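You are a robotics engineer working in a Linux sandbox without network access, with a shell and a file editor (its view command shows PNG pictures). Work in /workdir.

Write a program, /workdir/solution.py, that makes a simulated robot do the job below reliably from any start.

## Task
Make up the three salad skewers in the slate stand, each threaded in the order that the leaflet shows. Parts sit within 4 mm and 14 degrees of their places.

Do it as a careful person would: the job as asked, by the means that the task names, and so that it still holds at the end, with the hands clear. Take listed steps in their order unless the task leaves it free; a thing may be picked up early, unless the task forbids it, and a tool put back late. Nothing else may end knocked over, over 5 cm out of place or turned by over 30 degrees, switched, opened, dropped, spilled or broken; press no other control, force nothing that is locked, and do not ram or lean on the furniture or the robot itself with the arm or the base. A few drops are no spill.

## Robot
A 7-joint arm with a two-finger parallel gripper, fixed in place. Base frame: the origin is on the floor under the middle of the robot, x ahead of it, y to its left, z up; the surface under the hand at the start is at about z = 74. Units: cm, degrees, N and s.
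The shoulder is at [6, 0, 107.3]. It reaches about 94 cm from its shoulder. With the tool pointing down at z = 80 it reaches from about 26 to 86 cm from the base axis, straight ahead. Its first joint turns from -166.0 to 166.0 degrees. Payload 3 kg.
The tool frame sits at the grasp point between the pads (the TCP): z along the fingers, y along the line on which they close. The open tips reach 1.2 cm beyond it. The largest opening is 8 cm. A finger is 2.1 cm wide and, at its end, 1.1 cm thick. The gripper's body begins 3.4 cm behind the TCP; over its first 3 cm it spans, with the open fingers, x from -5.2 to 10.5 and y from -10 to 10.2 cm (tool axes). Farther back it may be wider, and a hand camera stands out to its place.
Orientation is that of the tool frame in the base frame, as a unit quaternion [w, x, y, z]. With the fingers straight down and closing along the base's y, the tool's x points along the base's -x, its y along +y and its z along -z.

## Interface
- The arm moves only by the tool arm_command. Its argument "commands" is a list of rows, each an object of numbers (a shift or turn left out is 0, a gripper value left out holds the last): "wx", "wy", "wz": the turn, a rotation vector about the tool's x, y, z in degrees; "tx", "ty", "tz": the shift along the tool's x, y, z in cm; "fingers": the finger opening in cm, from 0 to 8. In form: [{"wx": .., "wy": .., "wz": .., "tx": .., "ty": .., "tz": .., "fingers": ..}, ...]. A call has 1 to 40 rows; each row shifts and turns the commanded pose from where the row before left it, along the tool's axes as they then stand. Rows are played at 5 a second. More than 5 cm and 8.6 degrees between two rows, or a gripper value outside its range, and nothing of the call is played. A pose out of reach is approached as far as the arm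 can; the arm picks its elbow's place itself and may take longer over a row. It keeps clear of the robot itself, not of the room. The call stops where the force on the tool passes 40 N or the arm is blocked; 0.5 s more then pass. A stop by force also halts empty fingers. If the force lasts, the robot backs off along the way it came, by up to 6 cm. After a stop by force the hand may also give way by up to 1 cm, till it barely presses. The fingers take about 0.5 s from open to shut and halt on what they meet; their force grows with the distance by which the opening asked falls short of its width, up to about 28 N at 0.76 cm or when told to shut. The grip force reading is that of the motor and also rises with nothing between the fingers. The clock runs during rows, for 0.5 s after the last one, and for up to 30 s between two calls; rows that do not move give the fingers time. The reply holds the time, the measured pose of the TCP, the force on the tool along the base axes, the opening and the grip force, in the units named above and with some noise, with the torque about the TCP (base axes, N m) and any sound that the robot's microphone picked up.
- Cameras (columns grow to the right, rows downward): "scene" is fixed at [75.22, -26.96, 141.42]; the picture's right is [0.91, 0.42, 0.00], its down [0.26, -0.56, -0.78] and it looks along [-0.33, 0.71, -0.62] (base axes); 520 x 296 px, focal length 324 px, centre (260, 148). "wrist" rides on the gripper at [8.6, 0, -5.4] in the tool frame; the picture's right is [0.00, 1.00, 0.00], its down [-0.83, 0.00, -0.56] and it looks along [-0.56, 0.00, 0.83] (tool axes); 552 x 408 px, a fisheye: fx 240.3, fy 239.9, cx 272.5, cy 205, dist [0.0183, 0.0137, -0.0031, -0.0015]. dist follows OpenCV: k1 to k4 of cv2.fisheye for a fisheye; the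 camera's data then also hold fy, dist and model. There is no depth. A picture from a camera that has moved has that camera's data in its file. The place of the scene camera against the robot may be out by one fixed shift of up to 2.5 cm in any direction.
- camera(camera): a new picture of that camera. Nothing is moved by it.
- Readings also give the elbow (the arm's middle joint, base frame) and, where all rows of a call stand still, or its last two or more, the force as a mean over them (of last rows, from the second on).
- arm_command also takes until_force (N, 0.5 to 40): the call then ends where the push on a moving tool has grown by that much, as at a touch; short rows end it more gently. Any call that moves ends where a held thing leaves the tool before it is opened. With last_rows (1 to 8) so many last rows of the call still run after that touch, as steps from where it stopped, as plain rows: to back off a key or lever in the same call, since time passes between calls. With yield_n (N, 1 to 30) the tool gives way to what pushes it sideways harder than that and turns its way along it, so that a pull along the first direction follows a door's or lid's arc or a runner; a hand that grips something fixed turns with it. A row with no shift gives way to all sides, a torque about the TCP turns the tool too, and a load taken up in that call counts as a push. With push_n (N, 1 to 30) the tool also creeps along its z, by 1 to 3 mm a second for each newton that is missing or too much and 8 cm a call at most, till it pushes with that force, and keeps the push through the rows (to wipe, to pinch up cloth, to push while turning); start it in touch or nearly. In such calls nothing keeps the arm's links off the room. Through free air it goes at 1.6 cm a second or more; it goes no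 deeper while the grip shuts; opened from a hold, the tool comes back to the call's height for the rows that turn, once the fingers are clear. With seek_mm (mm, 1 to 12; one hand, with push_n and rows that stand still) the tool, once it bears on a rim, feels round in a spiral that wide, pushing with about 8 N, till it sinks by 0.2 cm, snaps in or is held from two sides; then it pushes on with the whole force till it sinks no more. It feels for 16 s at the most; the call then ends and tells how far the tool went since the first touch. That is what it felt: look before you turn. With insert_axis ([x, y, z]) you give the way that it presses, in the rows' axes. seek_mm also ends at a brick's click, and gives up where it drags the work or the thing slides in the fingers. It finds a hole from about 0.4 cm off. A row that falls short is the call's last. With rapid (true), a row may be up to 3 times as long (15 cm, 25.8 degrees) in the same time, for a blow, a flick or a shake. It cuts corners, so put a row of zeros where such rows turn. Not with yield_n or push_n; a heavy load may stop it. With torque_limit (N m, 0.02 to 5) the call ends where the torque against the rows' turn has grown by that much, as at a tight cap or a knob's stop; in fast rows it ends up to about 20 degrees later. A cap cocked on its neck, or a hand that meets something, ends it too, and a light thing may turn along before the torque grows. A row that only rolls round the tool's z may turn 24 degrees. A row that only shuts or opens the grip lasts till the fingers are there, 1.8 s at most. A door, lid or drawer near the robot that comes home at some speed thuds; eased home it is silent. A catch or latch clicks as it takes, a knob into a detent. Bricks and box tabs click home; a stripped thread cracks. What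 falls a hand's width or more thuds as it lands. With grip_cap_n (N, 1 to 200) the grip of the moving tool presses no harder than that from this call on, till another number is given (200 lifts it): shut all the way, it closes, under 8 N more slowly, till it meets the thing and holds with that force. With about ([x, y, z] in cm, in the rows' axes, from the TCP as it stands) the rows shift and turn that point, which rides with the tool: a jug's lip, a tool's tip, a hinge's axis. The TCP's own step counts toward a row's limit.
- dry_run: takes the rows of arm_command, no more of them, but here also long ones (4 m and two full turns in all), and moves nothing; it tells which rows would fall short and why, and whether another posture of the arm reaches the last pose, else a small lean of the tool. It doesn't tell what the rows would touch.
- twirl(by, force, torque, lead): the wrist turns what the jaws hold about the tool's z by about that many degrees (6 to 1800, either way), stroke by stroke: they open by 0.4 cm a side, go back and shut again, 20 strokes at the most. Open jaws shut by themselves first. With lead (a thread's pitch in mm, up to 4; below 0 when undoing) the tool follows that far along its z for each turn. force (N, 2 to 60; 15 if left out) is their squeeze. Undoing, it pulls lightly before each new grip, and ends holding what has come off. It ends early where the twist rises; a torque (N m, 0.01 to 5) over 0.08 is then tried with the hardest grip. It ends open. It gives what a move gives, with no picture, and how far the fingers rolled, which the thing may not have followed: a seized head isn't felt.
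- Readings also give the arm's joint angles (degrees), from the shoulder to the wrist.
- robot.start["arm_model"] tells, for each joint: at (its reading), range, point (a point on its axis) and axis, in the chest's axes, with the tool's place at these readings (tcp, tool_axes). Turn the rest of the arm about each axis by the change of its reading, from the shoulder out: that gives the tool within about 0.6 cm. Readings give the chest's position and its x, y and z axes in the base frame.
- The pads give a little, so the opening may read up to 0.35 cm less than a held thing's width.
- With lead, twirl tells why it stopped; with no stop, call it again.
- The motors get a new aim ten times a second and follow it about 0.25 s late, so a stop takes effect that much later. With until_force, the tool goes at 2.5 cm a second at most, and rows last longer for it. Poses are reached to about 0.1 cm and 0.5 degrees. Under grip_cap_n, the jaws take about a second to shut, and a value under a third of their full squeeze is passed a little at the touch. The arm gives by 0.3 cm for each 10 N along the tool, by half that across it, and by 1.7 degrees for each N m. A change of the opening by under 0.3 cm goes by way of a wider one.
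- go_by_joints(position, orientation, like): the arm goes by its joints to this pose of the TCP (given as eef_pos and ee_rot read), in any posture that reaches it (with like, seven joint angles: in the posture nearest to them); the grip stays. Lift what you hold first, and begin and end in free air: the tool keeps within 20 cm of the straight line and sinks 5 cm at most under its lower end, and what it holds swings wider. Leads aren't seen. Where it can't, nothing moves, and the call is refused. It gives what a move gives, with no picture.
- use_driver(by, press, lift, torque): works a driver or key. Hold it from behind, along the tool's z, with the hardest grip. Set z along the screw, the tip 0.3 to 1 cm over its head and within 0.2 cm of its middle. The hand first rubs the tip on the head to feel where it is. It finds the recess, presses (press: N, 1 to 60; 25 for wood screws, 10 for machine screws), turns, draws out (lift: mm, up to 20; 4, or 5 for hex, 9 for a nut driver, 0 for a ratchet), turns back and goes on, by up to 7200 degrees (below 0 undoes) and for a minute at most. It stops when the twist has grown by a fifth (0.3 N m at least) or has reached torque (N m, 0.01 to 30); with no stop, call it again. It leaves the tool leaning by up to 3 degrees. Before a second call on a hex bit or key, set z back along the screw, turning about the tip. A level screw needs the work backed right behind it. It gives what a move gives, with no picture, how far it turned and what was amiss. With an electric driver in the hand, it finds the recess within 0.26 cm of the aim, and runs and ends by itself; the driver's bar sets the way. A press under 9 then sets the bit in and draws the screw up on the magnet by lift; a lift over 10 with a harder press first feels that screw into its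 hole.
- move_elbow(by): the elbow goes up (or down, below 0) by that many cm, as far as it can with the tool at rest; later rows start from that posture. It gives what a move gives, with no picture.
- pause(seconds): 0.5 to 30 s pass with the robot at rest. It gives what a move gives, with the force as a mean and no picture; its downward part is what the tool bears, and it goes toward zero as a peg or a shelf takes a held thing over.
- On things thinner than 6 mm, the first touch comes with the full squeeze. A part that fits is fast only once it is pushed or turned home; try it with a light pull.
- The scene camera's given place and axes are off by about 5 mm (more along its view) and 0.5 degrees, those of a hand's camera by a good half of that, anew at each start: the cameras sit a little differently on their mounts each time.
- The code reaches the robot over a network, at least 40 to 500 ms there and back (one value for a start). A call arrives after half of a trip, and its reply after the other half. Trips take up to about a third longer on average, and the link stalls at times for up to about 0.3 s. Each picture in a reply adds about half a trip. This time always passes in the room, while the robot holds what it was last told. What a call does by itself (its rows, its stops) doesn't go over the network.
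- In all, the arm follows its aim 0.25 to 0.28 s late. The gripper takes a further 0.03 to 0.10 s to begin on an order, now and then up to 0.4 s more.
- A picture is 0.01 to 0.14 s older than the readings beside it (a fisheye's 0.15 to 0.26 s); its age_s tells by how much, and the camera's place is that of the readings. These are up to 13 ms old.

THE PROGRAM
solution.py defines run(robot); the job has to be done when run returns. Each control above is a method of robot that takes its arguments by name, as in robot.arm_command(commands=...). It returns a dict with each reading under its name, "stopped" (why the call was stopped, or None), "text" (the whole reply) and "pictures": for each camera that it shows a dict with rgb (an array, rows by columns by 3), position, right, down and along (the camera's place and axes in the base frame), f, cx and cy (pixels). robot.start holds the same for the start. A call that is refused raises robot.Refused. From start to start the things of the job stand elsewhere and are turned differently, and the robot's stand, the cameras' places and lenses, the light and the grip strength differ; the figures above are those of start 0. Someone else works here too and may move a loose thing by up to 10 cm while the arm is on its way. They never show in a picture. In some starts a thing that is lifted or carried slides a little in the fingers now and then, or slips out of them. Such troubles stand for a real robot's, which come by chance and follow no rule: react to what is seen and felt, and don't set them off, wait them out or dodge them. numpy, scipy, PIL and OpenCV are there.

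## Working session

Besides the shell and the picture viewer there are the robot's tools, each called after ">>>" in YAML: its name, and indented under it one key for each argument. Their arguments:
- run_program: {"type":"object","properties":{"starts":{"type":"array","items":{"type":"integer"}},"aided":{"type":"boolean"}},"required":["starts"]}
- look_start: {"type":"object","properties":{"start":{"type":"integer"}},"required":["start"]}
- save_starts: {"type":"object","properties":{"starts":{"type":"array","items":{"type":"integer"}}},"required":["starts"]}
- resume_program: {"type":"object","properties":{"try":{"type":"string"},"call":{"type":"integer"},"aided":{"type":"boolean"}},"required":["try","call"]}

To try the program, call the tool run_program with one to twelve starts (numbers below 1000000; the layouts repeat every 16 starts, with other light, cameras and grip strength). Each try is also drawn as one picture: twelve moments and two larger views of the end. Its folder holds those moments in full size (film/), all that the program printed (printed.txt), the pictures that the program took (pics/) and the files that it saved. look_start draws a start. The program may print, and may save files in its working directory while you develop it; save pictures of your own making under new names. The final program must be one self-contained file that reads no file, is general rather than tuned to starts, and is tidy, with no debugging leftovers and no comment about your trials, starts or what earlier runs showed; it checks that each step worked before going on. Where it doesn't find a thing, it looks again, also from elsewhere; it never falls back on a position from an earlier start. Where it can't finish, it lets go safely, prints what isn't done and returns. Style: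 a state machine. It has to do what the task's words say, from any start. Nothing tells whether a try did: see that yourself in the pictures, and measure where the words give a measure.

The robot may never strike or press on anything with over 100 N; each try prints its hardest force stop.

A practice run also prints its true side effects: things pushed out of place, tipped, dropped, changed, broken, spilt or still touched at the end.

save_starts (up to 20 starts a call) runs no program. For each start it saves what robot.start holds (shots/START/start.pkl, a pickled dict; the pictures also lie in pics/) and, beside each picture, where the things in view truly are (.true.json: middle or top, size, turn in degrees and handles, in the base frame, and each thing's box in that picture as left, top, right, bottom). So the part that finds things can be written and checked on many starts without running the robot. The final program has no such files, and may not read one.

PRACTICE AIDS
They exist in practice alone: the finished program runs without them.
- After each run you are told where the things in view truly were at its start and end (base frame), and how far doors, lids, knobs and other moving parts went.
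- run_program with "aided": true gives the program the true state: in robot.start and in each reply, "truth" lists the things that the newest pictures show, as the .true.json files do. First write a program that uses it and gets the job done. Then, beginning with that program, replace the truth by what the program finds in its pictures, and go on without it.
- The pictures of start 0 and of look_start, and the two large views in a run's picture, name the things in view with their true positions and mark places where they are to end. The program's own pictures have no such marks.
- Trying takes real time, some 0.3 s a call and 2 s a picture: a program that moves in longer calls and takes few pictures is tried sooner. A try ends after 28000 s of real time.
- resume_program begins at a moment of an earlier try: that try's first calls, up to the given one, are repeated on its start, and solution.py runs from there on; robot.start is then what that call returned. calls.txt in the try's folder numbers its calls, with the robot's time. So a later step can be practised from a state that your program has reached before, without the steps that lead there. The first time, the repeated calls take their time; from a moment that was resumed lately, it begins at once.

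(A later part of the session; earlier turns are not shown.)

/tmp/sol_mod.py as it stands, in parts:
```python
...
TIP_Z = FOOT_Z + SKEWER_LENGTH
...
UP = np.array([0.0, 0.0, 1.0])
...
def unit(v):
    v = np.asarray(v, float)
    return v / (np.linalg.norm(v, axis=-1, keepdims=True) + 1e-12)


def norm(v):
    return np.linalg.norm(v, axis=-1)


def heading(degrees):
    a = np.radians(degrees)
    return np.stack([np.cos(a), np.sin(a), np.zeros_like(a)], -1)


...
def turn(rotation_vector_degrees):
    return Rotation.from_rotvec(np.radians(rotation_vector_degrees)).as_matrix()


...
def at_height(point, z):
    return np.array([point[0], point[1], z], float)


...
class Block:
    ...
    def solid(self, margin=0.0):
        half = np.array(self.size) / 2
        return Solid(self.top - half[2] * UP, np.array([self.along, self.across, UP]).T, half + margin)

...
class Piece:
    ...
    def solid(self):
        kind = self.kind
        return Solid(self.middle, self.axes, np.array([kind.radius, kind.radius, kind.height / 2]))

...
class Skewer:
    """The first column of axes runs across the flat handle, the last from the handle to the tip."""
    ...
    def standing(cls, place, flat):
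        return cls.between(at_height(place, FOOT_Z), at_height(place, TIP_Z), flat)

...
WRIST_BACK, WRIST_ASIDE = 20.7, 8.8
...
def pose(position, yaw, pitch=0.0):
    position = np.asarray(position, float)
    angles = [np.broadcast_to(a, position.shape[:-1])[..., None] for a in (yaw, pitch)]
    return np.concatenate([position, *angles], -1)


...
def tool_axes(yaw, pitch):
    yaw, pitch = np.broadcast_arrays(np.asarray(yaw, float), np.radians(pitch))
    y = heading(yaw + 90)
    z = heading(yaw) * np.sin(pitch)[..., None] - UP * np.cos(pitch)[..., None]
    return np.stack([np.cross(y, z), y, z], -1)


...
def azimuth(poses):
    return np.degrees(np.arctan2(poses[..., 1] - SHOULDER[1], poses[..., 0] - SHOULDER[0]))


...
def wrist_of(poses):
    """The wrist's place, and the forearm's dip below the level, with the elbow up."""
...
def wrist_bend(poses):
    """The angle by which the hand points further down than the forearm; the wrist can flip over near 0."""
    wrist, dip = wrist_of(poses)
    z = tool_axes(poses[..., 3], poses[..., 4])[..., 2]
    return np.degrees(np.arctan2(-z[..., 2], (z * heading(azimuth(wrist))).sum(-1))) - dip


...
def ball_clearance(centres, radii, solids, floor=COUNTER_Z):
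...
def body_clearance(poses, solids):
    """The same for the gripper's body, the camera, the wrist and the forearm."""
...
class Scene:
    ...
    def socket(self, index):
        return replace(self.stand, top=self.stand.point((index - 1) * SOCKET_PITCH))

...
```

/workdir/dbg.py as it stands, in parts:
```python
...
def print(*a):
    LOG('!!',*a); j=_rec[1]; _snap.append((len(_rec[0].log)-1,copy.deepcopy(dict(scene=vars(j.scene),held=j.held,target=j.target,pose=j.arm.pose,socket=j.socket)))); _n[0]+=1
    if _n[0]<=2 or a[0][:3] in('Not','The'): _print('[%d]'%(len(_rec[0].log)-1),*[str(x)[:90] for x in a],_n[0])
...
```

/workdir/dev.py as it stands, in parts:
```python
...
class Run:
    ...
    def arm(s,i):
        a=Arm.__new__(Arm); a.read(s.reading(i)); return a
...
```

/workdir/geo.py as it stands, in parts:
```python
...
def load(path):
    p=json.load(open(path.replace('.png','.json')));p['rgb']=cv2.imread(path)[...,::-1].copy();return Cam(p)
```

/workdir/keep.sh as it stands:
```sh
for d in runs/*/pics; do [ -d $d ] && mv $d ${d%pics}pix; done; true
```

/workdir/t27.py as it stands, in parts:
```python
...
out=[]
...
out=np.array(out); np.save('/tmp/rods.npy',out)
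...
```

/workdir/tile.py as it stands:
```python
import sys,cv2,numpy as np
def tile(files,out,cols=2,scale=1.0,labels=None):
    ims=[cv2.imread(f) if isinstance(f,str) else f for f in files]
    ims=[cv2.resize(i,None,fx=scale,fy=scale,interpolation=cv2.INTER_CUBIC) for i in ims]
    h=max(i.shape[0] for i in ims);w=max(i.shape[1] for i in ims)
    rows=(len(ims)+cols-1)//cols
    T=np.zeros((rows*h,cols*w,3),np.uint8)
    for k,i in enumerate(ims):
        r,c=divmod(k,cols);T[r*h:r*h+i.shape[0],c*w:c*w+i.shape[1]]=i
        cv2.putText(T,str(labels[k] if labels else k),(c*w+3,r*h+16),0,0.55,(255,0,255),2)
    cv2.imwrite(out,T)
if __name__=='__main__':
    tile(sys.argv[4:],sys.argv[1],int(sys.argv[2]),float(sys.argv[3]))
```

>>> run_program:
  starts: [481,482,487,491,494,490,484,495]
  aided: true

```text
start 481: the program ran to its end; ended at 556 s after 324 calls; force stops 0; side effects: none; picture: runs/043_start481/film.png
truly, at the start (base frame, cm): steel skewer middle [1.0, 75.4, 82.5], turned 64.0 degrees; steel skewer middle [2.9, 79.5, 82.5], turned 64.0 degrees; steel skewer middle [4.9, 83.5, 82.5], turned 64.0 degrees; cucumber chunk middle [33.2, 63.7, 74.7], turned 146.0 degrees; cheese cube middle [28.7, 38.7, 75.0], turned 171.0 degrees; cherry tomato middle [50.3, 40.0, 76.3], turned 110.0 degrees; carrot chunk middle [33.5, 75.4, 74.6], turned -33.0 degrees; black olive middle [41.1, 27.6, 75.0], turned -70.0 degrees; carrot chunk middle [43.5, 40.9, 75.8], turned 8.0 degrees; cherry tomato middle [40.0, 56.3, 76.3], turned -42.0 degrees; cucumber chunk middle [35.6, 42.0, 75.9], turned 125.0 degrees; black olive middle [61.1, 38.6, 76.2], turned 155.0 degrees; cheese cube middle [64.0, 51.3, 75.0], turned 92.0 degrees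; cheese cube middle [57.5, 48.7, 76.2], turned -30.0 degrees; black olive middle [49.0, 58.1, 76.2], turned 115.0 degrees; carrot chunk middle [61.9, 46.7, 75.8], turned 177.0 degrees
truly, at the end (base frame, cm): steel skewer middle [15.5, 69.3, 82.5], turned -45.0 degrees; steel skewer middle [21.2, 63.7, 82.5], turned 135.0 degrees; steel skewer middle [26.8, 58.0, 82.5], turned -45.0 degrees; cucumber chunk middle [46.0, 49.0, 75.9], turned 166.0 degrees; cheese cube middle [26.8, 58.1, 80.0], turned 135.0 degrees; cherry tomato middle [50.3, 40.0, 76.3], turned 110.0 degrees; carrot chunk middle [33.5, 75.4, 74.6], turned -33.0 degrees; black olive middle [41.1, 27.6, 75.0], turned -70.0 degrees; carrot chunk middle [21.3, 63.7, 79.6], turned -82.0 degrees; cherry tomato middle [40.0, 56.3, 76.3], turned -42.0 degrees; cucumber chunk middle [15.5, 69.3, 79.7], turned 43.0 degrees; black olive middle [61.1, 38.6, 76.2], turned 155.0 degrees; cheese cube middle [64.0, 51.3, 75.0], turned 92.0 degrees; cheese cube middle [15.6, 69.3, 81.4], turned -135.0 degrees; black olive middle [49.0, 58.1, 76.2], turned 115.0 degrees; carrot chunk middle [61.9, 46.7, 75.8], turned 177.0 degrees

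start 482: the program ran to its end; ended at 641 s after 355 calls; force stops 0; side effects: none; picture: runs/043_start482/film.png
truly, at the start (base frame, cm): steel skewer middle [9.5, 71.8, 82.5], turned 11.0 degrees; steel skewer middle [13.9, 72.6, 82.5], turned 11.0 degrees; steel skewer middle [18.3, 73.5, 82.5], turned 11.0 degrees; cucumber chunk middle [54.9, 16.1, 75.9], turned 70.0 degrees; cheese cube middle [45.5, 53.5, 75.0], turned -128.0 degrees; cherry tomato middle [75.1, 35.8, 75.1], turned -163.0 degrees; carrot chunk middle [23.3, 67.8, 74.6], turned -1.0 degrees; black olive middle [14.7, 48.5, 75.0], turned 75.0 degrees; carrot chunk middle [50.9, 44.4, 75.8], turned -163.0 degrees; cherry tomato middle [37.3, 55.6, 75.1], turned 167.0 degrees; cucumber chunk middle [35.3, 33.2, 75.9], turned -160.0 degrees; black olive middle [60.2, 44.8, 76.2], turned -57.0 degrees; cheese cube middle [65.1, 33.1, 76.2], turned -140.0 degrees; cheese cube middle [43.2, 49.3, 75.0], turned 172.0 degrees; black olive middle [25.7, 32.5, 75.0], turned 118.0 degrees; carrot chunk middle [38.2, 23.4, 75.3], turned 126.0 degrees
truly, at the end (base frame, cm): steel skewer middle [19.0, 58.5, 82.5], turned -45.0 degrees; steel skewer middle [24.7, 53.1, 82.5], turned -45.0 degrees; steel skewer middle [30.4, 47.4, 82.5], turned -45.0 degrees; cucumber chunk middle [54.9, 16.1, 75.9], turned 70.0 degrees; cheese cube middle [45.5, 53.5, 75.0], turned -128.0 degrees; cherry tomato middle [75.1, 35.8, 75.1], turned -163.0 degrees; carrot chunk middle [23.3, 67.8, 74.6], turned -1.0 degrees; black olive middle [14.7, 48.5, 75.0], turned 75.0 degrees; carrot chunk middle [50.9, 44.4, 75.8], turned -163.0 degrees; cherry tomato middle [37.3, 55.6, 75.1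], turned 167.0 degrees; cucumber chunk middle [19.0, 58.5, 79.7], turned -112.0 degrees; black olive middle [60.2, 44.8, 76.2], turned -57.0 degrees; cheese cube middle [30.4, 47.3, 80.0], turned -45.0 degrees; cheese cube middle [19.0, 58.5, 81.4], turned 45.0 degrees; black olive middle [25.7, 32.5, 75.0], turned 118.0 degrees; carrot chunk middle [24.7, 53.0, 79.6], turned -149.0 degrees

start 487: the program ran to its end; ended at 586 s after 329 calls; force stops 0; side effects: none; picture: runs/043_start487/film.png
truly, at the start (base frame, cm): steel skewer middle [44.8, 59.3, 82.5], turned 16.0 degrees; steel skewer middle [49.2, 60.5, 82.5], turned 16.0 degrees; steel skewer middle [53.5, 61.7, 82.5], turned 16.0 degrees; cucumber chunk middle [61.7, 9.0, 75.9], turned 167.0 degrees; cheese cube middle [54.8, 32.3, 75.0], turned 61.0 degrees; cherry tomato middle [34.8, 26.7, 75.1], turned -65.0 degrees; carrot chunk middle [43.2, -17.2, 75.8], turned 130.0 degrees; black olive middle [57.8, -11.4, 76.2], turned 32.0 degrees; carrot chunk middle [36.2, -16.5, 75.8], turned 51.0 degrees; cherry tomato middle [38.8, -6.9, 76.3], turned 18.0 degrees; cucumber chunk middle [67.2, -12.8, 74.7], turned 78.0 degrees; black olive middle [46.1, -10.9, 76.2], turned -100.0 degrees; cheese cube middle [34.2, 22.1, 75.0], turned -164.0 degrees; cheese cube middle [50.0, -7.1, 76.2], turned 115.0 degrees; black olive middle [53.5, -14.1, 76.2], turned -73.0 degrees; carrot chunk middle [57.9, 16.6, 74.6], turned -113.0 degrees
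truly, at the end (base frame, cm): steel skewer middle [45.2, 43.0, 82.5], turned -90.0 degrees; steel skewer middle [45.0, 35.0, 82.5], turned 89.0 degrees; steel skewer middle [45.0, 27.0, 82.5], turned -90.0 degrees; cucumber chunk middle [45.1, 43.0, 79.7], turned 77.0 degrees; cheese cube middle [54.8, 32.3, 75.0], turned 61.0 degrees; cherry tomato middle [34.8, 26.7, 75.1], turned -65.0 degrees; carrot chunk middle [45.1, 35.0, 79.6], turned -1.0 degrees; black olive middle [57.8, -11.4, 76.2], turned 32.0 degrees; carrot chunk middle [36.2, -16.5, 75.8], turned 51.0 degrees; cherry tomato middle [38.8, -6.9, 76.3], turned 18.0 degrees; cucumber chunk middle [67.2, -12.8, 74.7], turned 78.0 degrees; black olive middle [46.1, -10.9, 76.2], turned -100.0 degrees; cheese cube middle [45.2, 42.9, 81.4], turned -180.0 degrees; cheese cube middle [45.0, 27.0, 80.0], turned -1.0 degrees; black olive middle [53.5, -14.1, 76.2], turned -73.0 degrees; carrot chunk middle [57.9, 16.6, 74.6], turned -113.0 degrees

start 491: the program ran to its end; ended at 606 s after 367 calls; force stops 0; side effects: none; picture: runs/043_start491/film.png
truly, at the start (base frame, cm): steel skewer middle [11.9, 69.3, 82.5], turned 79.0 degrees; steel skewer middle [12.7, 73.7, 82.5], turned 79.0 degrees; steel skewer middle [13.6, 78.1, 82.5], turned 79.0 degrees; cucumber chunk middle [43.9, 58.3, 74.7], turned -47.0 degrees; cheese cube middle [53.7, 52.3, 76.2], turned -137.0 degrees; cherry tomato middle [68.1, 20.3, 75.2], turned -85.0 degrees; carrot chunk middle [67.7, 30.1, 75.8], turned 178.0 degrees; black olive middle [55.0, 32.1, 76.2], turned 140.0 degrees; carrot chunk middle [59.5, 16.0, 74.6], turned 33.0 degrees; cherry tomato middle [50.4, 59.6, 75.1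], turned 156.0 degrees; cucumber chunk middle [62.8, 43.0, 75.9], turned -136.0 degrees; black olive middle [78.3, 44.0, 75.0], turned -132.0 degrees; cheese cube middle [51.1, 48.4, 76.2], turned 50.0 degrees; cheese cube middle [60.3, 27.1, 76.2], turned -2.0 degrees; black olive middle [75.0, 33.7, 75.0], turned -116.0 degrees; carrot chunk middle [60.2, 54.4, 75.8], turned -40.0 degrees
truly, at the end (base frame, cm): steel skewer middle [26.1, 65.8, 82.5], turned 135.0 degrees; steel skewer middle [31.8, 60.1, 82.5], turned 135.0 degrees; steel skewer middle [37.5, 54.4, 82.5], turned 136.0 degrees; cucumber chunk middle [44.1, 40.1, 75.9], turned -56.0 degrees; cheese cube middle [53.7, 52.3, 76.2], turned -137.0 degrees; cherry tomato middle [68.1, 20.3, 75.2], turned -85.0 degrees; carrot chunk middle [31.8, 60.1, 79.6], turned 78.0 degrees; black olive middle [55.0, 32.1, 76.2], turned 140.0 degrees; carrot chunk middle [59.5, 16.0, 74.6], turned 33.0 degrees; cherry tomato middle [50.4, 59.6, 75.1], turned 156.0 degrees; cucumber chunk middle [62.8, 43.0, 75.9], turned -136.0 degrees; black olive middle [78.3, 44.0, 75.0], turned -132.0 degrees; cheese cube middle [26.2, 65.8, 81.4], turned 45.0 degrees; cheese cube middle [37.4, 54.5, 80.0], turned -134.0 degrees; black olive middle [75.0, 33.7, 75.0], turned -116.0 degrees; carrot chunk middle [60.2, 54.4, 75.8], turned -40.0 degrees
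[168] plant_skewer: the held thing touches too early 1

start 494: the program ran to its end; ended at 491 s after 294 calls; force stops 0; side effects: none; picture: runs/043_start494/film.png
truly, at the start (base frame, cm): steel skewer middle [48.3, 56.7, 82.5], turned 13.0 degrees; steel skewer middle [52.7, 57.7, 82.5], turned 13.0 degrees; steel skewer middle [57.1, 58.7, 82.5], turned 13.0 degrees; cucumber chunk middle [64.7, 12.9, 75.9], turned 95.0 degrees; cheese cube middle [62.0, -6.6, 76.2], turned 19.0 degrees; cherry tomato middle [41.8, 3.8, 75.1], turned -37.0 degrees; carrot chunk middle [70.8, 26.3, 74.6], turned 25.0 degrees; black olive middle [57.0, -12.8, 76.2], turned 2.0 degrees; carrot chunk middle [48.8, 9.8, 75.8], turned -2.0 degrees; cherry tomato middle [68.7, -18.0, 75.3], turned -130.0 degrees; cucumber chunk middle [79.3, -5.2, 74.7], turned 13.0 degrees; black olive middle [78.6, 5.3, 75.0], turned -25.0 degrees; cheese cube middle [69.9, 19.3, 75.0], turned 8.0 degrees; cheese cube middle [67.3, -3.0, 76.2], turned -89.0 degrees; black olive middle [44.3, 18.2, 75.0], turned -3.0 degrees; carrot chunk middle [49.2, 18.7, 75.2], turned 6.0 degrees
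truly, at the end (base frame, cm): steel skewer middle [55.0, 43.0, 82.5], turned -90.0 degrees; steel skewer middle [55.0, 35.0, 82.5], turned 90.0 degrees; steel skewer middle [55.0, 27.0, 82.5], turned 90.0 degrees; cucumber chunk middle [55.1, 43.0, 79.7], turned 12.0 degrees; cheese cube middle [54.9, 27.1, 80.0], turned -90.0 degrees; cherry tomato middle [41.8, 3.8, 75.1], turned -37.0 degrees; carrot chunk middle [55.0, 35.0, 79.6], turned -67.0 degrees; black olive middle [57.0, -12.8, 76.2], turned 2.0 degrees; carrot chunk middle [48.8, 9.8, 75.8], turned -2.0 degrees; cherry tomato middle [68.7, -18.0, 75.3], turned -130.0 degrees; cucumber chunk middle [79.3, -5.2, 74.7], turned 13.0 degrees; black olive middle [78.6, 5.3, 75.0], turned -25.0 degrees; cheese cube middle [69.9, 19.3, 75.0], turned 8.0 degrees; cheese cube middle [55.1, 43.1, 81.4], turned 179.0 degrees; black olive middle [44.3, 18.2, 75.0], turned -3.0 degrees; carrot chunk middle [49.2, 18.7, 75.2], turned 6.0 degrees

start 490: the program ran to its end; ended at 660 s after 424 calls; force stops 0; side effects: none; picture: runs/043_start490/film.png
truly, at the start (base frame, cm): steel skewer middle [12.6, 69.0, 82.5], turned 73.0 degrees; steel skewer middle [14.0, 73.3, 82.5], turned 73.0 degrees; steel skewer middle [15.3, 77.6, 82.5], turned 73.0 degrees; cucumber chunk middle [31.6, 65.4, 74.7], turned -131.0 degrees; cheese cube middle [33.9, 39.5, 75.0], turned -29.0 degrees; cherry tomato middle [44.9, 54.8, 75.1], turned 118.0 degrees; carrot chunk middle [54.9, 25.3, 75.8], turned -112.0 degrees; black olive middle [52.3, 54.2, 74.9], turned 33.0 degrees; carrot chunk middle [22.2, 51.1, 74.6], turned 101.0 degrees; cherry tomato middle [55.9, 48.9, 76.3], turned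 121.0 degrees; cucumber chunk middle [36.3, 60.8, 74.7], turned 116.0 degrees; black olive middle [60.1, 19.3, 76.2], turned 37.0 degrees; cheese cube middle [71.4, 38.0, 76.2], turned 119.0 degrees; cheese cube middle [72.9, 33.6, 76.2], turned 162.0 degrees; black olive middle [50.4, 23.0, 76.2], turned -60.0 degrees; carrot chunk middle [38.0, 35.6, 75.8], turned -111.0 degrees
truly, at the end (base frame, cm): steel skewer middle [22.6, 62.2, 82.5], turned 135.0 degrees; steel skewer middle [28.3, 56.6, 82.5], turned -45.0 degrees; steel skewer middle [33.9, 50.9, 82.5], turned 135.0 degrees; cucumber chunk middle [56.9, 39.5, 75.9], turned -131.0 degrees; cheese cube middle [34.0, 51.0, 80.0], turned -45.0 degrees; cherry tomato middle [44.9, 54.8, 75.1], turned 118.0 degrees; carrot chunk middle [54.9, 25.3, 75.8], turned -112.0 degrees; black olive middle [52.3, 54.2, 74.9], turned 33.0 degrees; carrot chunk middle [49.7, 32.8, 75.8], turned 101.0 degrees; cherry tomato middle [55.9, 48.9, 76.3], turned 121.0 degrees; cucumber chunk middle [44.7, 38.4, 75.9], turned 116.0 degrees; black olive middle [60.1, 19.3, 76.2], turned 37.0 degrees; cheese cube middle [71.4, 37.9, 76.2], turned 118.0 degrees; cheese cube middle [22.6, 62.1, 81.4], turned 135.0 degrees; black olive middle [50.4, 23.0, 76.2], turned -60.0 degrees; carrot chunk middle [28.4, 56.6, 79.6], turned -22.0 degrees

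start 484: the program ran to its end; ended at 624 s after 338 calls; force stops 0; side effects: none; picture: runs/043_start484/film.png
truly, at the start (base frame, cm): steel skewer middle [-2.0, 71.3, 82.5], turned 77.0 degrees; steel skewer middle [-1.0, 75.7, 82.5], turned 77.0 degrees; steel skewer middle [0.1, 80.1, 82.5], turned 77.0 degrees; cucumber chunk middle [26.5, 54.9, 74.7], turned 20.0 degrees; cheese cube middle [24.3, 61.2, 75.0], turned -30.0 degrees; cherry tomato middle [23.9, 28.4, 75.2], turned 140.0 degrees; carrot chunk middle [45.5, 20.9, 75.8], turned 37.0 degrees; black olive middle [28.7, 60.1, 75.0], turned -140.0 degrees; carrot chunk middle [67.8, 46.2, 74.6], turned -83.0 degrees; cherry tomato middle [65.5, 28.7, 75.1], turned -127.0 degrees; cucumber chunk middle [36.1, 61.4, 74.7], turned -57.0 degrees; black olive middle [34.2, 50.4, 76.2], turned 152.0 degrees; cheese cube middle [48.7, 52.5, 75.0], turned 86.0 degrees; cheese cube middle [32.5, 20.9, 75.0], turned 2.0 degrees; black olive middle [36.3, 30.8, 76.2], turned -105.0 degrees; carrot chunk middle [33.8, 34.1, 75.8], turned 144.0 degrees
truly, at the end (base frame, cm): steel skewer middle [8.5, 62.2, 82.5], turned 135.0 degrees; steel skewer middle [14.2, 56.6, 82.5], turned 135.0 degrees; steel skewer middle [19.8, 50.9, 82.5], turned 135.0 degrees; cucumber chunk middle [44.2, 40.0, 75.9], turned 23.0 degrees; cheese cube middle [8.4, 62.2, 81.4], turned 135.0 degrees; cherry tomato middle [23.9, 28.4, 75.2], turned 140.0 degrees; carrot chunk middle [45.5, 20.9, 75.8], turned 37.0 degrees; black olive middle [28.7, 60.1, 75.0], turned -140.0 degrees; carrot chunk middle [67.8, 46.2, 74.6], turned -83.0 degrees; cherry tomato middle [65.5, 28.7, 75.1], turned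 -127.0 degrees; cucumber chunk middle [36.1, 61.4, 74.7], turned -57.0 degrees; black olive middle [34.2, 50.4, 76.2], turned 152.0 degrees; cheese cube middle [48.7, 52.5, 75.0], turned 86.0 degrees; cheese cube middle [19.8, 50.9, 80.0], turned -44.0 degrees; black olive middle [36.3, 30.8, 76.2], turned -105.0 degrees; carrot chunk middle [14.1, 56.6, 79.6], turned 105.0 degrees

start 495: the program ran to its end; ended at 828 s after 438 calls; force stops 0; side effects: none; picture: runs/043_start495/film.png
truly, at the start (base frame, cm): steel skewer middle [0.0, 69.8, 82.5], turned 15.0 degrees; steel skewer middle [4.3, 71.0, 82.5], turned 15.0 degrees; steel skewer middle [8.7, 72.1, 82.5], turned 15.0 degrees; cucumber chunk middle [32.0, 44.6, 74.7], turned -169.0 degrees; cheese cube middle [44.1, 31.7, 76.2], turned 157.0 degrees; cherry tomato middle [58.8, 40.9, 75.1], turned 44.0 degrees; carrot chunk middle [20.6, 71.0, 74.6], turned 7.0 degrees; black olive middle [4.0, 42.9, 75.0], turned 99.0 degrees; carrot chunk middle [18.1, 35.1, 74.6], turned -76.0 degrees; cherry tomato middle [55.2, 13.5, 75.2], turned -148.0 degrees; cucumber chunk middle [51.3, 27.3, 75.9], turned -137.0 degrees; black olive middle [10.0, 40.7, 75.0], turned 2.0 degrees; cheese cube middle [62.6, 32.0, 75.0], turned 23.0 degrees; cheese cube middle [19.7, 25.7, 75.0], turned 36.0 degrees; black olive middle [33.9, 34.5, 76.2], turned -39.0 degrees; carrot chunk middle [34.8, 9.5, 74.6], turned -139.0 degrees
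truly, at the end (base frame, cm): steel skewer middle [8.5, 55.2, 82.5], turned 135.0 degrees; steel skewer middle [14.1, 49.5, 82.5], turned -45.0 degrees; steel skewer middle [19.8, 43.8, 82.5], turned -44.0 degrees; cucumber chunk middle [32.0, 44.6, 74.7], turned -169.0 degrees; cheese cube middle [8.6, 55.2, 81.4], turned 45.0 degrees; cherry tomato middle [58.8, 40.9, 75.1], turned 44.0 degrees; carrot chunk middle [20.6, 71.0, 74.6], turned 7.0 degrees; black olive middle [4.0, 42.9, 75.0], turned 99.0 degrees; carrot chunk middle [18.1, 35.1, 74.6], turned -76.0 degrees; cherry tomato middle [55.2, 13.5, 75.2], turned -148.0 degrees; cucumber chunk middle [51.3, 27.3, 75.9], turned -137.0 degrees; black olive middle [10.0, 40.7, 75.0], turned 2.0 degrees; cheese cube middle [62.6, 32.0, 75.0], turned 23.0 degrees; cheese cube middle [19.8, 43.7, 80.0], turned -45.0 degrees; black olive middle [33.9, 34.5, 76.2], turned -39.0 degrees; carrot chunk middle [14.1, 49.5, 79.6], turned -140.0 degrees
[299] set_down: the board isn't clear there 1
```

```bash
cd /workdir; sh keep.sh; grep -B4 -A8 '!!' runs/043_start491/dbg.txt | cut -c1-170; echo; grep -B6 -A14 '!!' runs/043_start495/dbg.txt | cut -c1-170; python - <<'E'
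from dev import *
R=Run('043_start495')
for i in range(288,306):
    n,k,rep=R.L[i]
    if n=='arm_command': print(i,len(k['commands']),k.get('until_force'),np.array(rep['eef_pos']),rep['finger_gap'],np.array(rep['wrist_force']),np.array(rep['torque']),np.array(rep['joint angles']),rep['stopped'],re.findall('out of reach.*',rep['text']))
    else: print(i,n)
E
```

```text
[128 p27] skewer [ 0.11 -0.02 12.45] [-0.   -0.04 -0.  ] [-0.   -0.04 -0.  ]
[132 p27] feel 0.00 0.00 0.00 2.41 2.41
[162 p32] skewer [ 1.16 -0.02 12.38] [-0.   -0.06 -0.  ] [-0.   -0.06 -0.  ]
[167 p32] feel 0.00 0.00 0.00 -1.03 2.41
[168 p32] !! plant_skewer: the held thing touches too early
[174 p32] slide 1.05
[178 p33] skewer [ 1.25 -0.08 13.42] [-0.    0.01  0.  ] [-0.    0.01  0.  ]
[181 p33] feel 0.00 0.00 0.00 2.38 2.41
[197 p37] piece cucumber [49.75 28.25 75.9 ] 0.00 2 2.00
[199 p37] grasp [ 49.69  28.29  76.7  150.    -5.  ] 4.59 nan
[210 p40] rod [ 0.13  0.08 12.59] held [ 0.07 -0.    0.77] [-0.   -0.1   0.05] [-0.   -0.    0.01]
[219 p40] feel 0.00 0.00 0.00 3.65 3.80
[222 p41] check [1.]

[256 p48] piece cheese [19.7  25.65 75.01] 89.42 4 1.17
[259 p48] grasp [ 19.77  25.7   75.5  216.5   10.  ] 3.20 10.00
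[268 p49] put [ 40.58  40.04  76.66 210.    10.  ]
[287 p53] piece cheese [40.6  39.85 76.21] 89.37 4 2.39
[290 p53] grasp [ 41.07  40.15  76.94  32.52 -50.  ] 3.20 30.00
[297 p54] put [ 41.86  42.22  77.03 -45.    30.  ]
[299 p54] !! set_down: the board isn't clear there
[305 p54] put [ 44.42  21.81  77.03 120.    30.  ]
[316 p56] piece cheese [44.   22.15 76.2 ] 0.00 2 2.00
[318 p56] grasp [ 44.    22.15  76.6  210.62   0.  ] 3.20 nan
[330 p59] rod [-0.05 -0.05 12.69] held [-0.11  0.    0.51] [ 0.   -0.07  0.12] [ 0.  -0.   0.1]
[334 p59] feel 0.00 0.00 0.00 3.58 3.80
[336 p59] INJECT -26.24
[348 p62] check [1. 1.]
[348 p62] twist -28.33
[351 p62] square [ 20.55  44.12  80.7   31.   -70.  ] [0.86 0.52 0.7 ] 101.11 [ 35.2  38.6  27.2  99.9  18.4 106.1  30.8]
[355 p63] pinched 1.94 [38.5 52.2 24.1 95.9 13.9 97.2 27.8] 
[365 p65] squared -15.56
[368 p65] square [ 20.22  44.17  80.66  45.17 -72.5 ] [0.53 0.53 0.66] 109.95 [ 45.8  43.2  21.1  90.1  12.1 117.   24.7]
[371 p66] pinched 1.94 [ 47.9  56.3  19.   86.4   8.2 108.1  22.1] 
[380 p68] squared 0.56
288 move_elbow
289 dry_run
290 16 None [41.   40.24 80.89] 3.19 [-0.4 -0.4  0.9] [0.02 0.   0.03] [38.  50.2  9.1 84.   4.2 94.9 12.9] None []
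291 camera
292 1 None [41.09 40.13 80.93] 3.19 [-0.3 -0.1  0.1] [ 0.03  0.04 -0.03] [37.9 50.1  9.  84.2  4.1 94.9 12.8] None []
293 10 2.5 [41.05 40.15 76.93] 3.19 [-0.9  0.3 -0.1] [ 0.02  0.   -0.04] [38.2 54.7  8.8 82.3  3.6 92.3 12.5] None []
294 3 None [41.05 40.15 76.94] 1.93 [ 0.1  0.2 -0.6] [-0.02  0.02  0.03] [38.2 54.7  8.8 82.3  3.6 92.2 12.5] None []
295 5 None [41.04 40.1  79.91] 1.93 [ 0.9 -0.4 -0.2] [-0.02  0.04  0.01] [37.9 51.1  9.1 83.9  3.9 94.1 12.8] None []
296 dry_run
297 18 None [41.91 42.13 79.97] 1.93 [ 1.  -0.2  0.9] [ 0.01  0.03 -0.01] [ 94.9  38.9 -38.9 121.3  -9.7  35.4 114.1] None []
298 1 None [41.87 42.25 80.01] 1.93 [ 0.4 -0.3 -0.3] [-0.05  0.03  0.01] [ 97.   40.1 -40.9 121.2  -6.6  35.3 112.1] None []
299 12 2.5 [42.82 42.84 80.67] 1.93 [ 0.3 -0.6 -0.3] [-0.03  0.02  0.04] [101.5  43.6 -46.  119.6   2.7  35.9 105.4] stopped in row 6: the arm was blocked (forearm on something outside); the commanded pose is now the measured one []
300 5 None [42.8  42.83 80.65] 1.93 [-0.2 -0.4 -1.2] [ 0.    0.01 -0.01] [101.5  43.6 -46.  119.6   2.7  35.9 105.5] None []
301 7 None [42.81 42.84 94.18] 1.93 [ 0.2  1.  -0.9] [-0.05  0.    0.01] [111.9  28.1 -58.7 120.2  -6.9  49.6 105.6] None []
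302 move_elbow
303 dry_run
304 40 None [44.47 21.98 88.63] 1.93 [ 0.2 -0.5 -0.3] [-0.02  0.02 -0.02] [  75.     9.5  -53.1  142.    51.5   50.7 -138.2] None []
305 5 None [44.58 21.9  79.95] 1.93 [-0.6 -0.1  0.4] [ 0.01 -0.02  0.  ] [  67.5   27.   -43.8  137.9   69.8   52.6 -153.1] None []
```

```bash
cd /workdir; cat > t73.py <<'E'
from dev import *
def chain(R):
    m=R.L[0][2]['arm_model']; return m
R=Run('043_start495'); m=chain(R); print(str(m)[:1500])
import collections
C=collections.Counter()
for d in sorted(glob.glob('runs/0[234]*')):
    if not os.path.exists(d+'/log.pkl'): continue
    for i,(n,k,rep) in enumerate(pickle.load(open(d+'/log.pkl','rb'))):
        s=rep.get('stopped')
        if s and 'blocked' in s: print(d,i,s[:90],rep['joint angles'],rep['eef_pos'])
    C[d[5:8]]+=1
print(C)
E
python t73.py
```

```text
{'at': [16.74, -13.83, 0.24, 147.46, 0.07, 46.37, 16.92], 'range': [[-164.0, 164.0], [-99.0, 99.0], [-164.0, 164.0], [6.0, 174.0], [-164.0, 164.0], [-33.0, 179.0], [-209.0, 119.0]], 'point': [[6.0, 0.0, 0.0], [6.0, 0.0, 0.0], [-1.23, -2.18, 30.68], [6.43, 0.16, 32.66], [38.46, 9.92, 12.13], [38.46, 9.92, 12.13], [46.88, 12.48, 1.43]], 'axis': [[0.0, 0.0, 1.0], [-0.288, 0.9576, 0.0], [-0.2289, -0.0688, 0.971], [-0.2918, 0.9565, -0.001], [0.6925, 0.2106, -0.69], [-0.291, 0.9567, -0.0001], [0.0001, 0.0, -1.0]], 'slides': [False, False, False, False, False, False, False], 'tcp': [46.89, 12.48, -8.57], 'tool_axes': [[-1.0, 0.0, -0.0001], [0.0, 1.0, 0.0], [0.0001, 0.0, -1.0]]}
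runs/039_start411 375 stopped in row 13: the arm was blocked (forearm on something outside); the commanded pose  [59.9, 61.7, -14.9, 65.2, -14.8, 88.9, -36.0] [53.64, 43.27, 80.01]
runs/043_start495 299 stopped in row 6: the arm was blocked (forearm on something outside); the commanded pose i [101.5, 43.6, -46.0, 119.6, 2.7, 35.9, 105.4] [42.82, 42.84, 80.67]
Counter({'025': 12, '033': 12, '034': 12, '035': 12, '040': 12, '041': 12, '024': 10, '039': 8, '043': 8, '042': 6, '038': 1})
```

```bash
cd /workdir; cat > t74.py <<'E'
from dev import *
def fk(m,q):
    """transforms after each joint"""
    Rm=np.eye(3); t=np.zeros(3); out=[]
    for k in range(7):
        a=unit(m['axis'][k]); p=np.array(m['point'][k]); r=turn(a*(q[k]-m['at'][k]))
        t=t+Rm@(p-r@p); Rm=Rm@r; out.append((Rm,t+[0,0,107.3]))
    return out
def link5(m,q):
    T=fk(m,q); Rm,t=T[4]; w=Rm@np.array(m['point'][5])+t
    z=Rm@unit(m['axis'][4]); y=Rm@unit(m['axis'][5]); return w,np.stack([np.cross(y,z),y,z],1)
if __name__=='__main__':
  rows=[]
  for d in sorted(glob.glob('runs/03[4-9]*')+glob.glob('runs/04*')):
    if not os.path.exists(d+'/log.pkl'): continue
    R=Run(d); m=R.L[0][2]['arm_model']
    if not R.stand: continue
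    sc=Scene(); sc.stand=R.stand; tips=np.array([at_height(sc.socket(k).top,TIP_Z) for k in range(3)])
    first=min([i for i,t in R.lines if t.startswith('rod')] or [9999])
    rods=[Skewer.standing(t,R.stand.along).solid() for t in tips]
    for i,(n,k,rep) in enumerate(R.L):
        if i<first or n!='arm_command': continue
        w,A=link5(m,rep['joint angles']); q=(tips-w)@A
        dist=np.hypot(norm(q[:,:2]),np.maximum(q[:,2],0)); j=dist.argmin()
        if dist[j]<12:
            a=R.arm(i); wr,dip=wrist_of(a.pose[None]); dip=np.radians(dip)[:,None]
            back=UP*np.sin(dip)-heading(azimuth(wr))*np.cos(dip); side=heading(azimuth(wr)+90)
            c=np.stack([wr+aa*back+b*side for aa in(0,6,12,20) for b in(-7,-2.5,2.5,7)],1)
            rows.append((dist[j],d[5:],i,q[j],ball_clearance(c,5.3,rods)[0],norm(wr[0]-w),rep['joint angles'][2],rep['joint angles'][4],a.pose[4],bool(rep['stopped'] and 'blocked' in rep['stopped'])))
  rows.sort(key=lambda r:r[0]); seen=set()
  for r in rows:
    if (r[1],r[2]//12) in seen and not r[-1]: continue
    seen.add((r[1],r[2]//12))
    print('%.1f %s:%d q%s model %.1f wristerr %.1f j3 %.0f j5 %.0f pitch %.0f %s'%r)
E
python t74.py | head -40
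```

```text
5.9 041_start461:401 q[ 4.93 -0.3   3.23] model 0.4 wristerr 1.8 j3 14 j5 -19 pitch -5 False
7.1 041_start471:561 q[4.49 2.75 4.72] model 1.2 wristerr 1.4 j3 10 j5 -14 pitch -0 False
7.2 035_start407:495 q[4.51 3.32 4.57] model 1.0 wristerr 1.9 j3 13 j5 -18 pitch -0 False
7.7 041_start466:315 q[6.56 1.99 3.58] model 1.8 wristerr 0.2 j3 -1 j5 -1 pitch -5 False
7.7 035_start402:439 q[6.61 2.7  3.  ] model 2.0 wristerr 1.1 j3 8 j5 -11 pitch -5 False
7.8 040_start434:442 q[6.21 3.45 3.16] model 1.9 wristerr 1.8 j3 16 j5 -21 pitch -5 False
7.9 034_start114:381 q[6.33 3.6  3.06] model 2.0 wristerr 1.8 j3 18 j5 -23 pitch -5 False
7.9 034_start114:272 q[6.74 2.3  3.49] model 1.8 wristerr 0.5 j3 3 j5 -6 pitch -5 False
8.1 041_start466:469 q[6.45 3.93 2.91] model 2.0 wristerr 2.1 j3 21 j5 -26 pitch -5 False
8.1 035_start402:330 q[6.29 3.38 3.84] model 1.8 wristerr 1.3 j3 11 j5 -14 pitch -4 False
8.3 034_start294:342 q[5.5  4.07 4.72] model 1.3 wristerr 1.4 j3 -4 j5 13 pitch -5 False
8.4 040_start434:307 q[6.74 3.57 3.64] model 1.9 wristerr 1.4 j3 11 j5 -15 pitch -5 False
8.5 035_start406:297 q[5.48 4.55 4.66] model 2.1 wristerr 0.1 j3 -1 j5 2 pitch -5 False
8.6 035_start404:590 q[7.08 3.46 3.48] model 1.8 wristerr 1.4 j3 15 j5 -15 pitch 5 False
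8.6 035_start409:439 q[ 8.45 -1.5   0.82] model 2.2 wristerr 0.2 j3 7 j5 -2 pitch -5 False
8.6 040_start433:204 q[ 8.29  2.38 -3.91] model 1.2 wristerr 1.9 j3 18 j5 -31 pitch -10 False
8.7 043_start484:285 q[7.34 2.98 3.49] model 1.9 wristerr 1.0 j3 12 j5 -11 pitch 5 False
8.7 040_start433:203 q[ 8.35  2.41 -3.91] model 1.3 wristerr 1.9 j3 18 j5 -31 pitch -10 False
8.7 035_start401:431 q[ 8.53  1.9  -4.13] model 1.2 wristerr 1.5 j3 15 j5 -28 pitch -10 False
8.8 035_start401:432 q[ 8.56  1.98 -4.13] model 1.2 wristerr 1.6 j3 15 j5 -28 pitch -10 False
8.8 034_start273:458 q[ 8.4   2.67 -4.11] model 1.4 wristerr 1.9 j3 22 j5 -36 pitch -10 False
8.8 034_start225:197 q[ 8.46  2.61 -4.38] model 1.3 wristerr 1.9 j3 22 j5 -36 pitch -10 False
8.9 039_start417:455 q[ 8.47  2.66 -3.61] model 1.5 wristerr 1.0 j3 20 j5 -20 pitch 5 False
9.1 040_start405:657 q[3.54 5.74 6.07] model 1.7 wristerr 1.7 j3 18 j5 -19 pitch 5 False
9.2 040_start438:336 q[5.32 5.51 5.03] model 2.2 wristerr 0.6 j3 5 j5 -5 pitch -5 False
9.2 035_start404:564 q[8.09 3.44 2.69] model 2.3 wristerr 1.6 j3 -8 j5 16 pitch -5 False
9.2 041_start457:326 q[ 8.77 -2.69  0.75] model 2.4 wristerr 0.7 j3 -2 j5 7 pitch -5 False
9.2 041_start468:566 q[7.76 4.08 2.96] model 2.1 wristerr 1.3 j3 -4 j5 12 pitch -5 False
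9.3 041_start470:290 q[4.96 5.77 5.3 ] model 1.5 wristerr 0.1 j3 7 j5 -1 pitch -5 False
9.4 039_start413:341 q[5.41 5.96 4.81] model 1.2 wristerr 2.7 j3 -11 j5 24 pitch -5 False
9.6 040_start444:309 q[8.53 4.29 1.28] model 3.2 wristerr 0.8 j3 1 j5 -9 pitch -5 False
9.7 040_start439:281 q[ 8.99 -0.37  3.5 ] model 3.1 wristerr 2.5 j3 -1 j5 22 pitch -15 False
9.7 040_start436:582 q[7.32 5.48 3.37] model 2.0 wristerr 0.3 j3 5 j5 1 pitch -5 False
9.8 041_start461:172 q[5.25 6.61 4.93] model 1.2 wristerr 2.3 j3 -8 j5 21 pitch -5 False
9.9 041_start468:260 q[ 9.66 -1.4   1.83] model 2.8 wristerr 2.0 j3 -18 j5 22 pitch -10 False
10.0 041_start458:336 q[6.88 6.36 3.51] model 2.2 wristerr 0.4 j3 -4 j5 5 pitch -5 False
10.0 034_start316:485 q[8.77 4.71 1.18] model 3.5 wristerr 1.0 j3 2 j5 -10 pitch -5 False
10.0 034_start100:578 q[6.96 6.13 3.83] model 2.1 wristerr 0.2 j3 9 j5 -4 pitch -5 False
10.1 035_start410:345 q[6.35 6.82 3.82] model 1.9 wristerr 0.1 j3 0 j5 1 pitch -5 False
10.1 034_start115:352 q[ 8.52  5.46 -1.58] model 2.9 wristerr 0.9 j3 4 j5 -12 pitch -5 False
```

```bash
cd /workdir; cat > t75.py <<'E'
from t74 import *
for r,ii in (('043_start495',(297,298,299)),('039_start411',(374,375))):
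    R=Run(r); m=R.L[0][2]['arm_model']; sc=Scene(); sc.stand=R.stand; tips=np.array([at_height(sc.socket(k).top,TIP_Z) for k in range(3)])
    for i in ii:
        rep=R.L[i][2]
        if 'joint angles' not in rep: continue
        w,A=link5(m,rep['joint angles']); a=R.arm(i)
        print(r,i,'wrist',w,'model',wrist_of(a.pose[None]),'elbow',rep['elbow'],a.pose,'clear',body_clearance(a.pose[None],[Skewer.standing(t,R.stand.along).solid() for t in tips])); print((tips-w)@A, A.T)
E
python t75.py; ls runs/043_start495/film; grep -B3 -A3 '\[375' runs/039_start411/dbg.txt | cut -c1-200
```

```text
043_start495 297 wrist [31.02 41.5  99.69] model (array([[29.72, 42.13, 98.87]]), array([63.51])) elbow [9.2, 25.27, 127.65] [ 41.91  42.13  79.97 -44.74  30.01] clear [4.37]
[[-6.85 27.2  -0.54]
 [-2.21 20.88  1.06]
 [ 2.43 14.57  2.67]] [[-0.11 -0.93 -0.34]
 [-0.85  0.27 -0.46]
 [ 0.52  0.24 -0.82]]
043_start495 298 wrist [30.82 41.65 99.56] model (array([[29.69, 42.25, 98.92]]), array([63.37])) elbow [8.49, 25.93, 127.87] [ 41.87  42.25  80.01 -44.74  30.01] clear [4.42]
[[-5.94 27.1  -1.18]
 [-1.5  20.68  0.58]
 [ 2.94 14.26  2.33]] [[-0.14 -0.93 -0.35]
 [-0.83  0.3  -0.47]
 [ 0.54  0.23 -0.81]]
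043_start495 299 wrist [30.92 42.48 99.74] model (array([[30.77, 42.81, 99.66]]), array([61.53])) elbow [6.58, 26.5, 126.41] [ 42.82  42.84  80.67 -45.27  29.4 ] clear [5.43]
[[-2.18 27.27 -3.05]
 [ 1.57 20.53 -0.92]
 [ 5.33 13.8   1.21]] [[-0.22 -0.88 -0.42]
 [-0.78  0.41 -0.48]
 [ 0.59  0.22 -0.77]]
039_start411 374 wrist [47.72 52.04 99.43] model (array([[46.17, 53.  , 98.39]]), array([38.95])) elbow [23.16, 26.13, 116.34] [ 52.9   42.1   79.9   90.05 -45.88] clear [3.98]
[[-3.17 27.04  0.29]
 [ 0.87 20.14  0.58]
 [ 4.9  13.23  0.87]] [[-0.02 -0.73 -0.68]
 [-0.81  0.41 -0.42]
 [ 0.59  0.54 -0.6 ]]
039_start411 375 wrist [48.3  52.64 99.74] model (array([[47.01, 53.65, 98.83]]), array([36.46])) elbow [23.51, 26.22, 115.33] [ 53.64  43.27  80.01  89.91 -44.43] clear [4.87]
[[-2.24 27.41 -0.35]
 [ 1.73 20.47 -0.14]
 [ 5.71 13.53  0.08]] [[-0.01 -0.71 -0.7 ]
 [-0.8   0.42 -0.42]
 [ 0.6   0.56 -0.57]]
00_0s.png
01_30s.png
02_54s.png
03_104s.png
04_151s.png
05_190s.png
06_268s.png
07_336s.png
08_466s.png
09_651s.png
10_724s.png
11_828s.png
[361 p79] piece tomato [68.11 20.17 75.29] 66.12 4 0.99
[363 p79] grasp [ 68.42  19.92  75.79 140.33  20.  ] 3.79 -46.12
[370 p80] put [ 52.93  42.13  76.84  90.   -46.12]
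[375 p80] !! set_down: the board isn't clear there
[379 p80] put [ 63.52  31.51  76.84  90.   -46.12]
[390 p82] piece tomato [63.57 31.21 76.35] 0.00 2 2.00
[392 p82] grasp [63.6  31.21 76.65  0.   -5.  ] 3.80 nan
```

View /workdir/runs/043_start495/film.png

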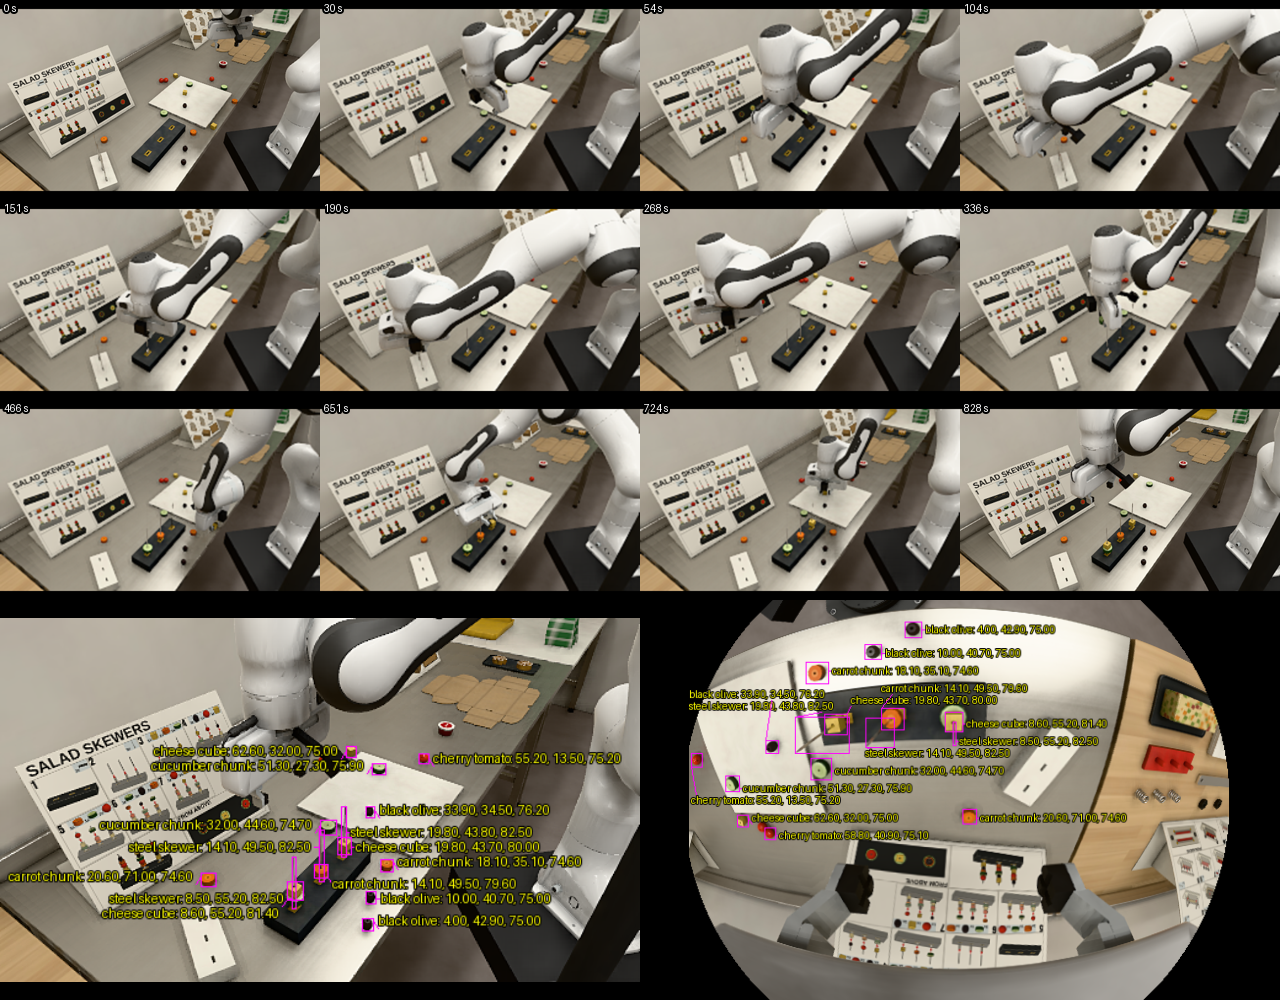

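```bash
cd /workdir; cat > t76.py <<'E'
from t74 import *
rows=[]
for d in sorted(glob.glob('runs/03[4-9]*')+glob.glob('runs/04*')):
    if not os.path.exists(d+'/log.pkl'): continue
    R=Run(d); m=R.L[0][2]['arm_model']
    if not R.stand: continue
    first=min([i for i,t in R.lines if t.startswith('skewer')] or [9999]); last=None
    for i,(n,k,rep) in enumerate(R.L):
        if i<first or n!='arm_command': continue
        a=R.arm(i)
        if last is not None and norm(a.pose-last)<1: continue
        last=a.pose; w,A=link5(m,rep['joint angles'])
        rows.append(dict(run=d[5:],i=i,pose=a.pose,w=w,A=A,q=np.array(rep['joint angles']),stand=R.stand.top,yaw=R.stand.yaw,leaf=None))
pickle.dump(rows,open('/workdir/lay/arm.pkl','wb')); print(len(rows))
P=np.array([r['pose'] for r in rows]); W=np.array([r['w'] for r in rows]); A=np.array([r['A'] for r in rows]); Q=np.array([r['q'] for r in rows])
z=tool_axes(P[:,3],P[:,4])[...,2]; wr,dip=wrist_of(P); flange=P[:,:3]-WRIST_BACK*z; inw=unit(wr-flange); left=np.cross(z,inw)
left*=np.sign((left*heading(azimuth(wr)+90)).sum(1))[:,None]
print('sign',np.mean((np.cross(z,inw)*heading(azimuth(wr)+90)).sum(1)>0))
ang=np.degrees(np.arctan2((A[:,:,1]*inw).sum(1),(A[:,:,1]*left).sum(1)))
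lat=np.degrees(np.arcsin((z*heading(azimuth(wr)+90)).sum(1))); bend=wrist_bend(P)
for lo,hi in((-90,-35),(-35,-20),(-20,-8),(-8,8),(8,20),(20,35),(35,90)):
  for bl,bh in((-90,3),(3,20),(20,45),(45,180)):
    m=(lat>=lo)&(lat<hi)&(bend>=bl)&(bend<bh)
    if m.sum()>3: print('lat',lo,hi,'bend',bl,bh,m.sum(),'ang',np.percentile(ang[m],[0,2,50,98,100]).round(0),'werr',np.percentile(norm(W-wr)[m],[50,98]).round(1))
E
python t76.py
```

```text
14106
sign 1.0
lat -90 -35 bend -90 3 38 ang [12. 16. 42. 80. 87.] werr [ 6.3 11.3]
lat -90 -35 bend 3 20 5 ang [26. 27. 53. 57. 57.] werr [7.8 8.4]
lat -90 -35 bend 20 45 35 ang [-6. -6. 39. 55. 58.] werr [5.9 8.2]
lat -90 -35 bend 45 180 39 ang [23. 24. 36. 49. 49.] werr [5.4 7.3]
lat -35 -20 bend -90 3 21 ang [-15. -13.  25.  57.  57.] werr [3.8 8.4]
lat -35 -20 bend 3 20 4 ang [-29. -26.  14.  14.  14.] werr [2.2 4.2]
lat -35 -20 bend 20 45 32 ang [-18. -17.  13.  34.  34.] werr [2.3 5.2]
lat -35 -20 bend 45 180 37 ang [ 2.  7. 26. 36. 37.] werr [4.  5.6]
lat -20 -8 bend 3 20 60 ang [-37. -32.  -0.  37.  49.] werr [3.1 5.5]
lat -20 -8 bend 20 45 70 ang [-24. -22.  -0.  37.  43.] werr [1.4 5.5]
lat -20 -8 bend 45 180 181 ang [-6. -3. 11. 18. 41.] werr [1.7 2.8]
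lat -8 8 bend 3 20 1075 ang [-46. -35.  -1.  31.  47.] werr [1.7 5.6]
lat -8 8 bend 20 45 4870 ang [-37. -20.   1.  18.  46.] werr [0.9 3.2]
lat -8 8 bend 45 180 7126 ang [-22. -11.   2.  12.  22.] werr [0.5 2.1]
lat 8 20 bend 3 20 5 ang [-42. -41. -19. -17. -17.] werr [2.9 6.2]
lat 8 20 bend 20 45 109 ang [-37. -35.  -9.  10.  20.] werr [1.4 5.2]
lat 8 20 bend 45 180 237 ang [-38. -26.  -4.   8.  12.] werr [0.8 4. ]
lat 20 35 bend 3 20 15 ang [-55. -52.  -8.   4.   4.] werr [1.3 7.8]
lat 20 35 bend 20 45 60 ang [-51. -49. -18.  -3.  -2.] werr [2.8 7.3]
lat 20 35 bend 45 180 32 ang [-31. -29. -12.   0.   7.] werr [1.8 4.4]
lat 35 90 bend 3 20 5 ang [-64. -62. -38. -31. -30.] werr [5.8 9.1]
lat 35 90 bend 20 45 24 ang [-49. -49. -30. -11. -10.] werr [4.6 7.3]
lat 35 90 bend 45 180 25 ang [-48. -48. -41. -23. -23.] werr [6.2 7.1]
```

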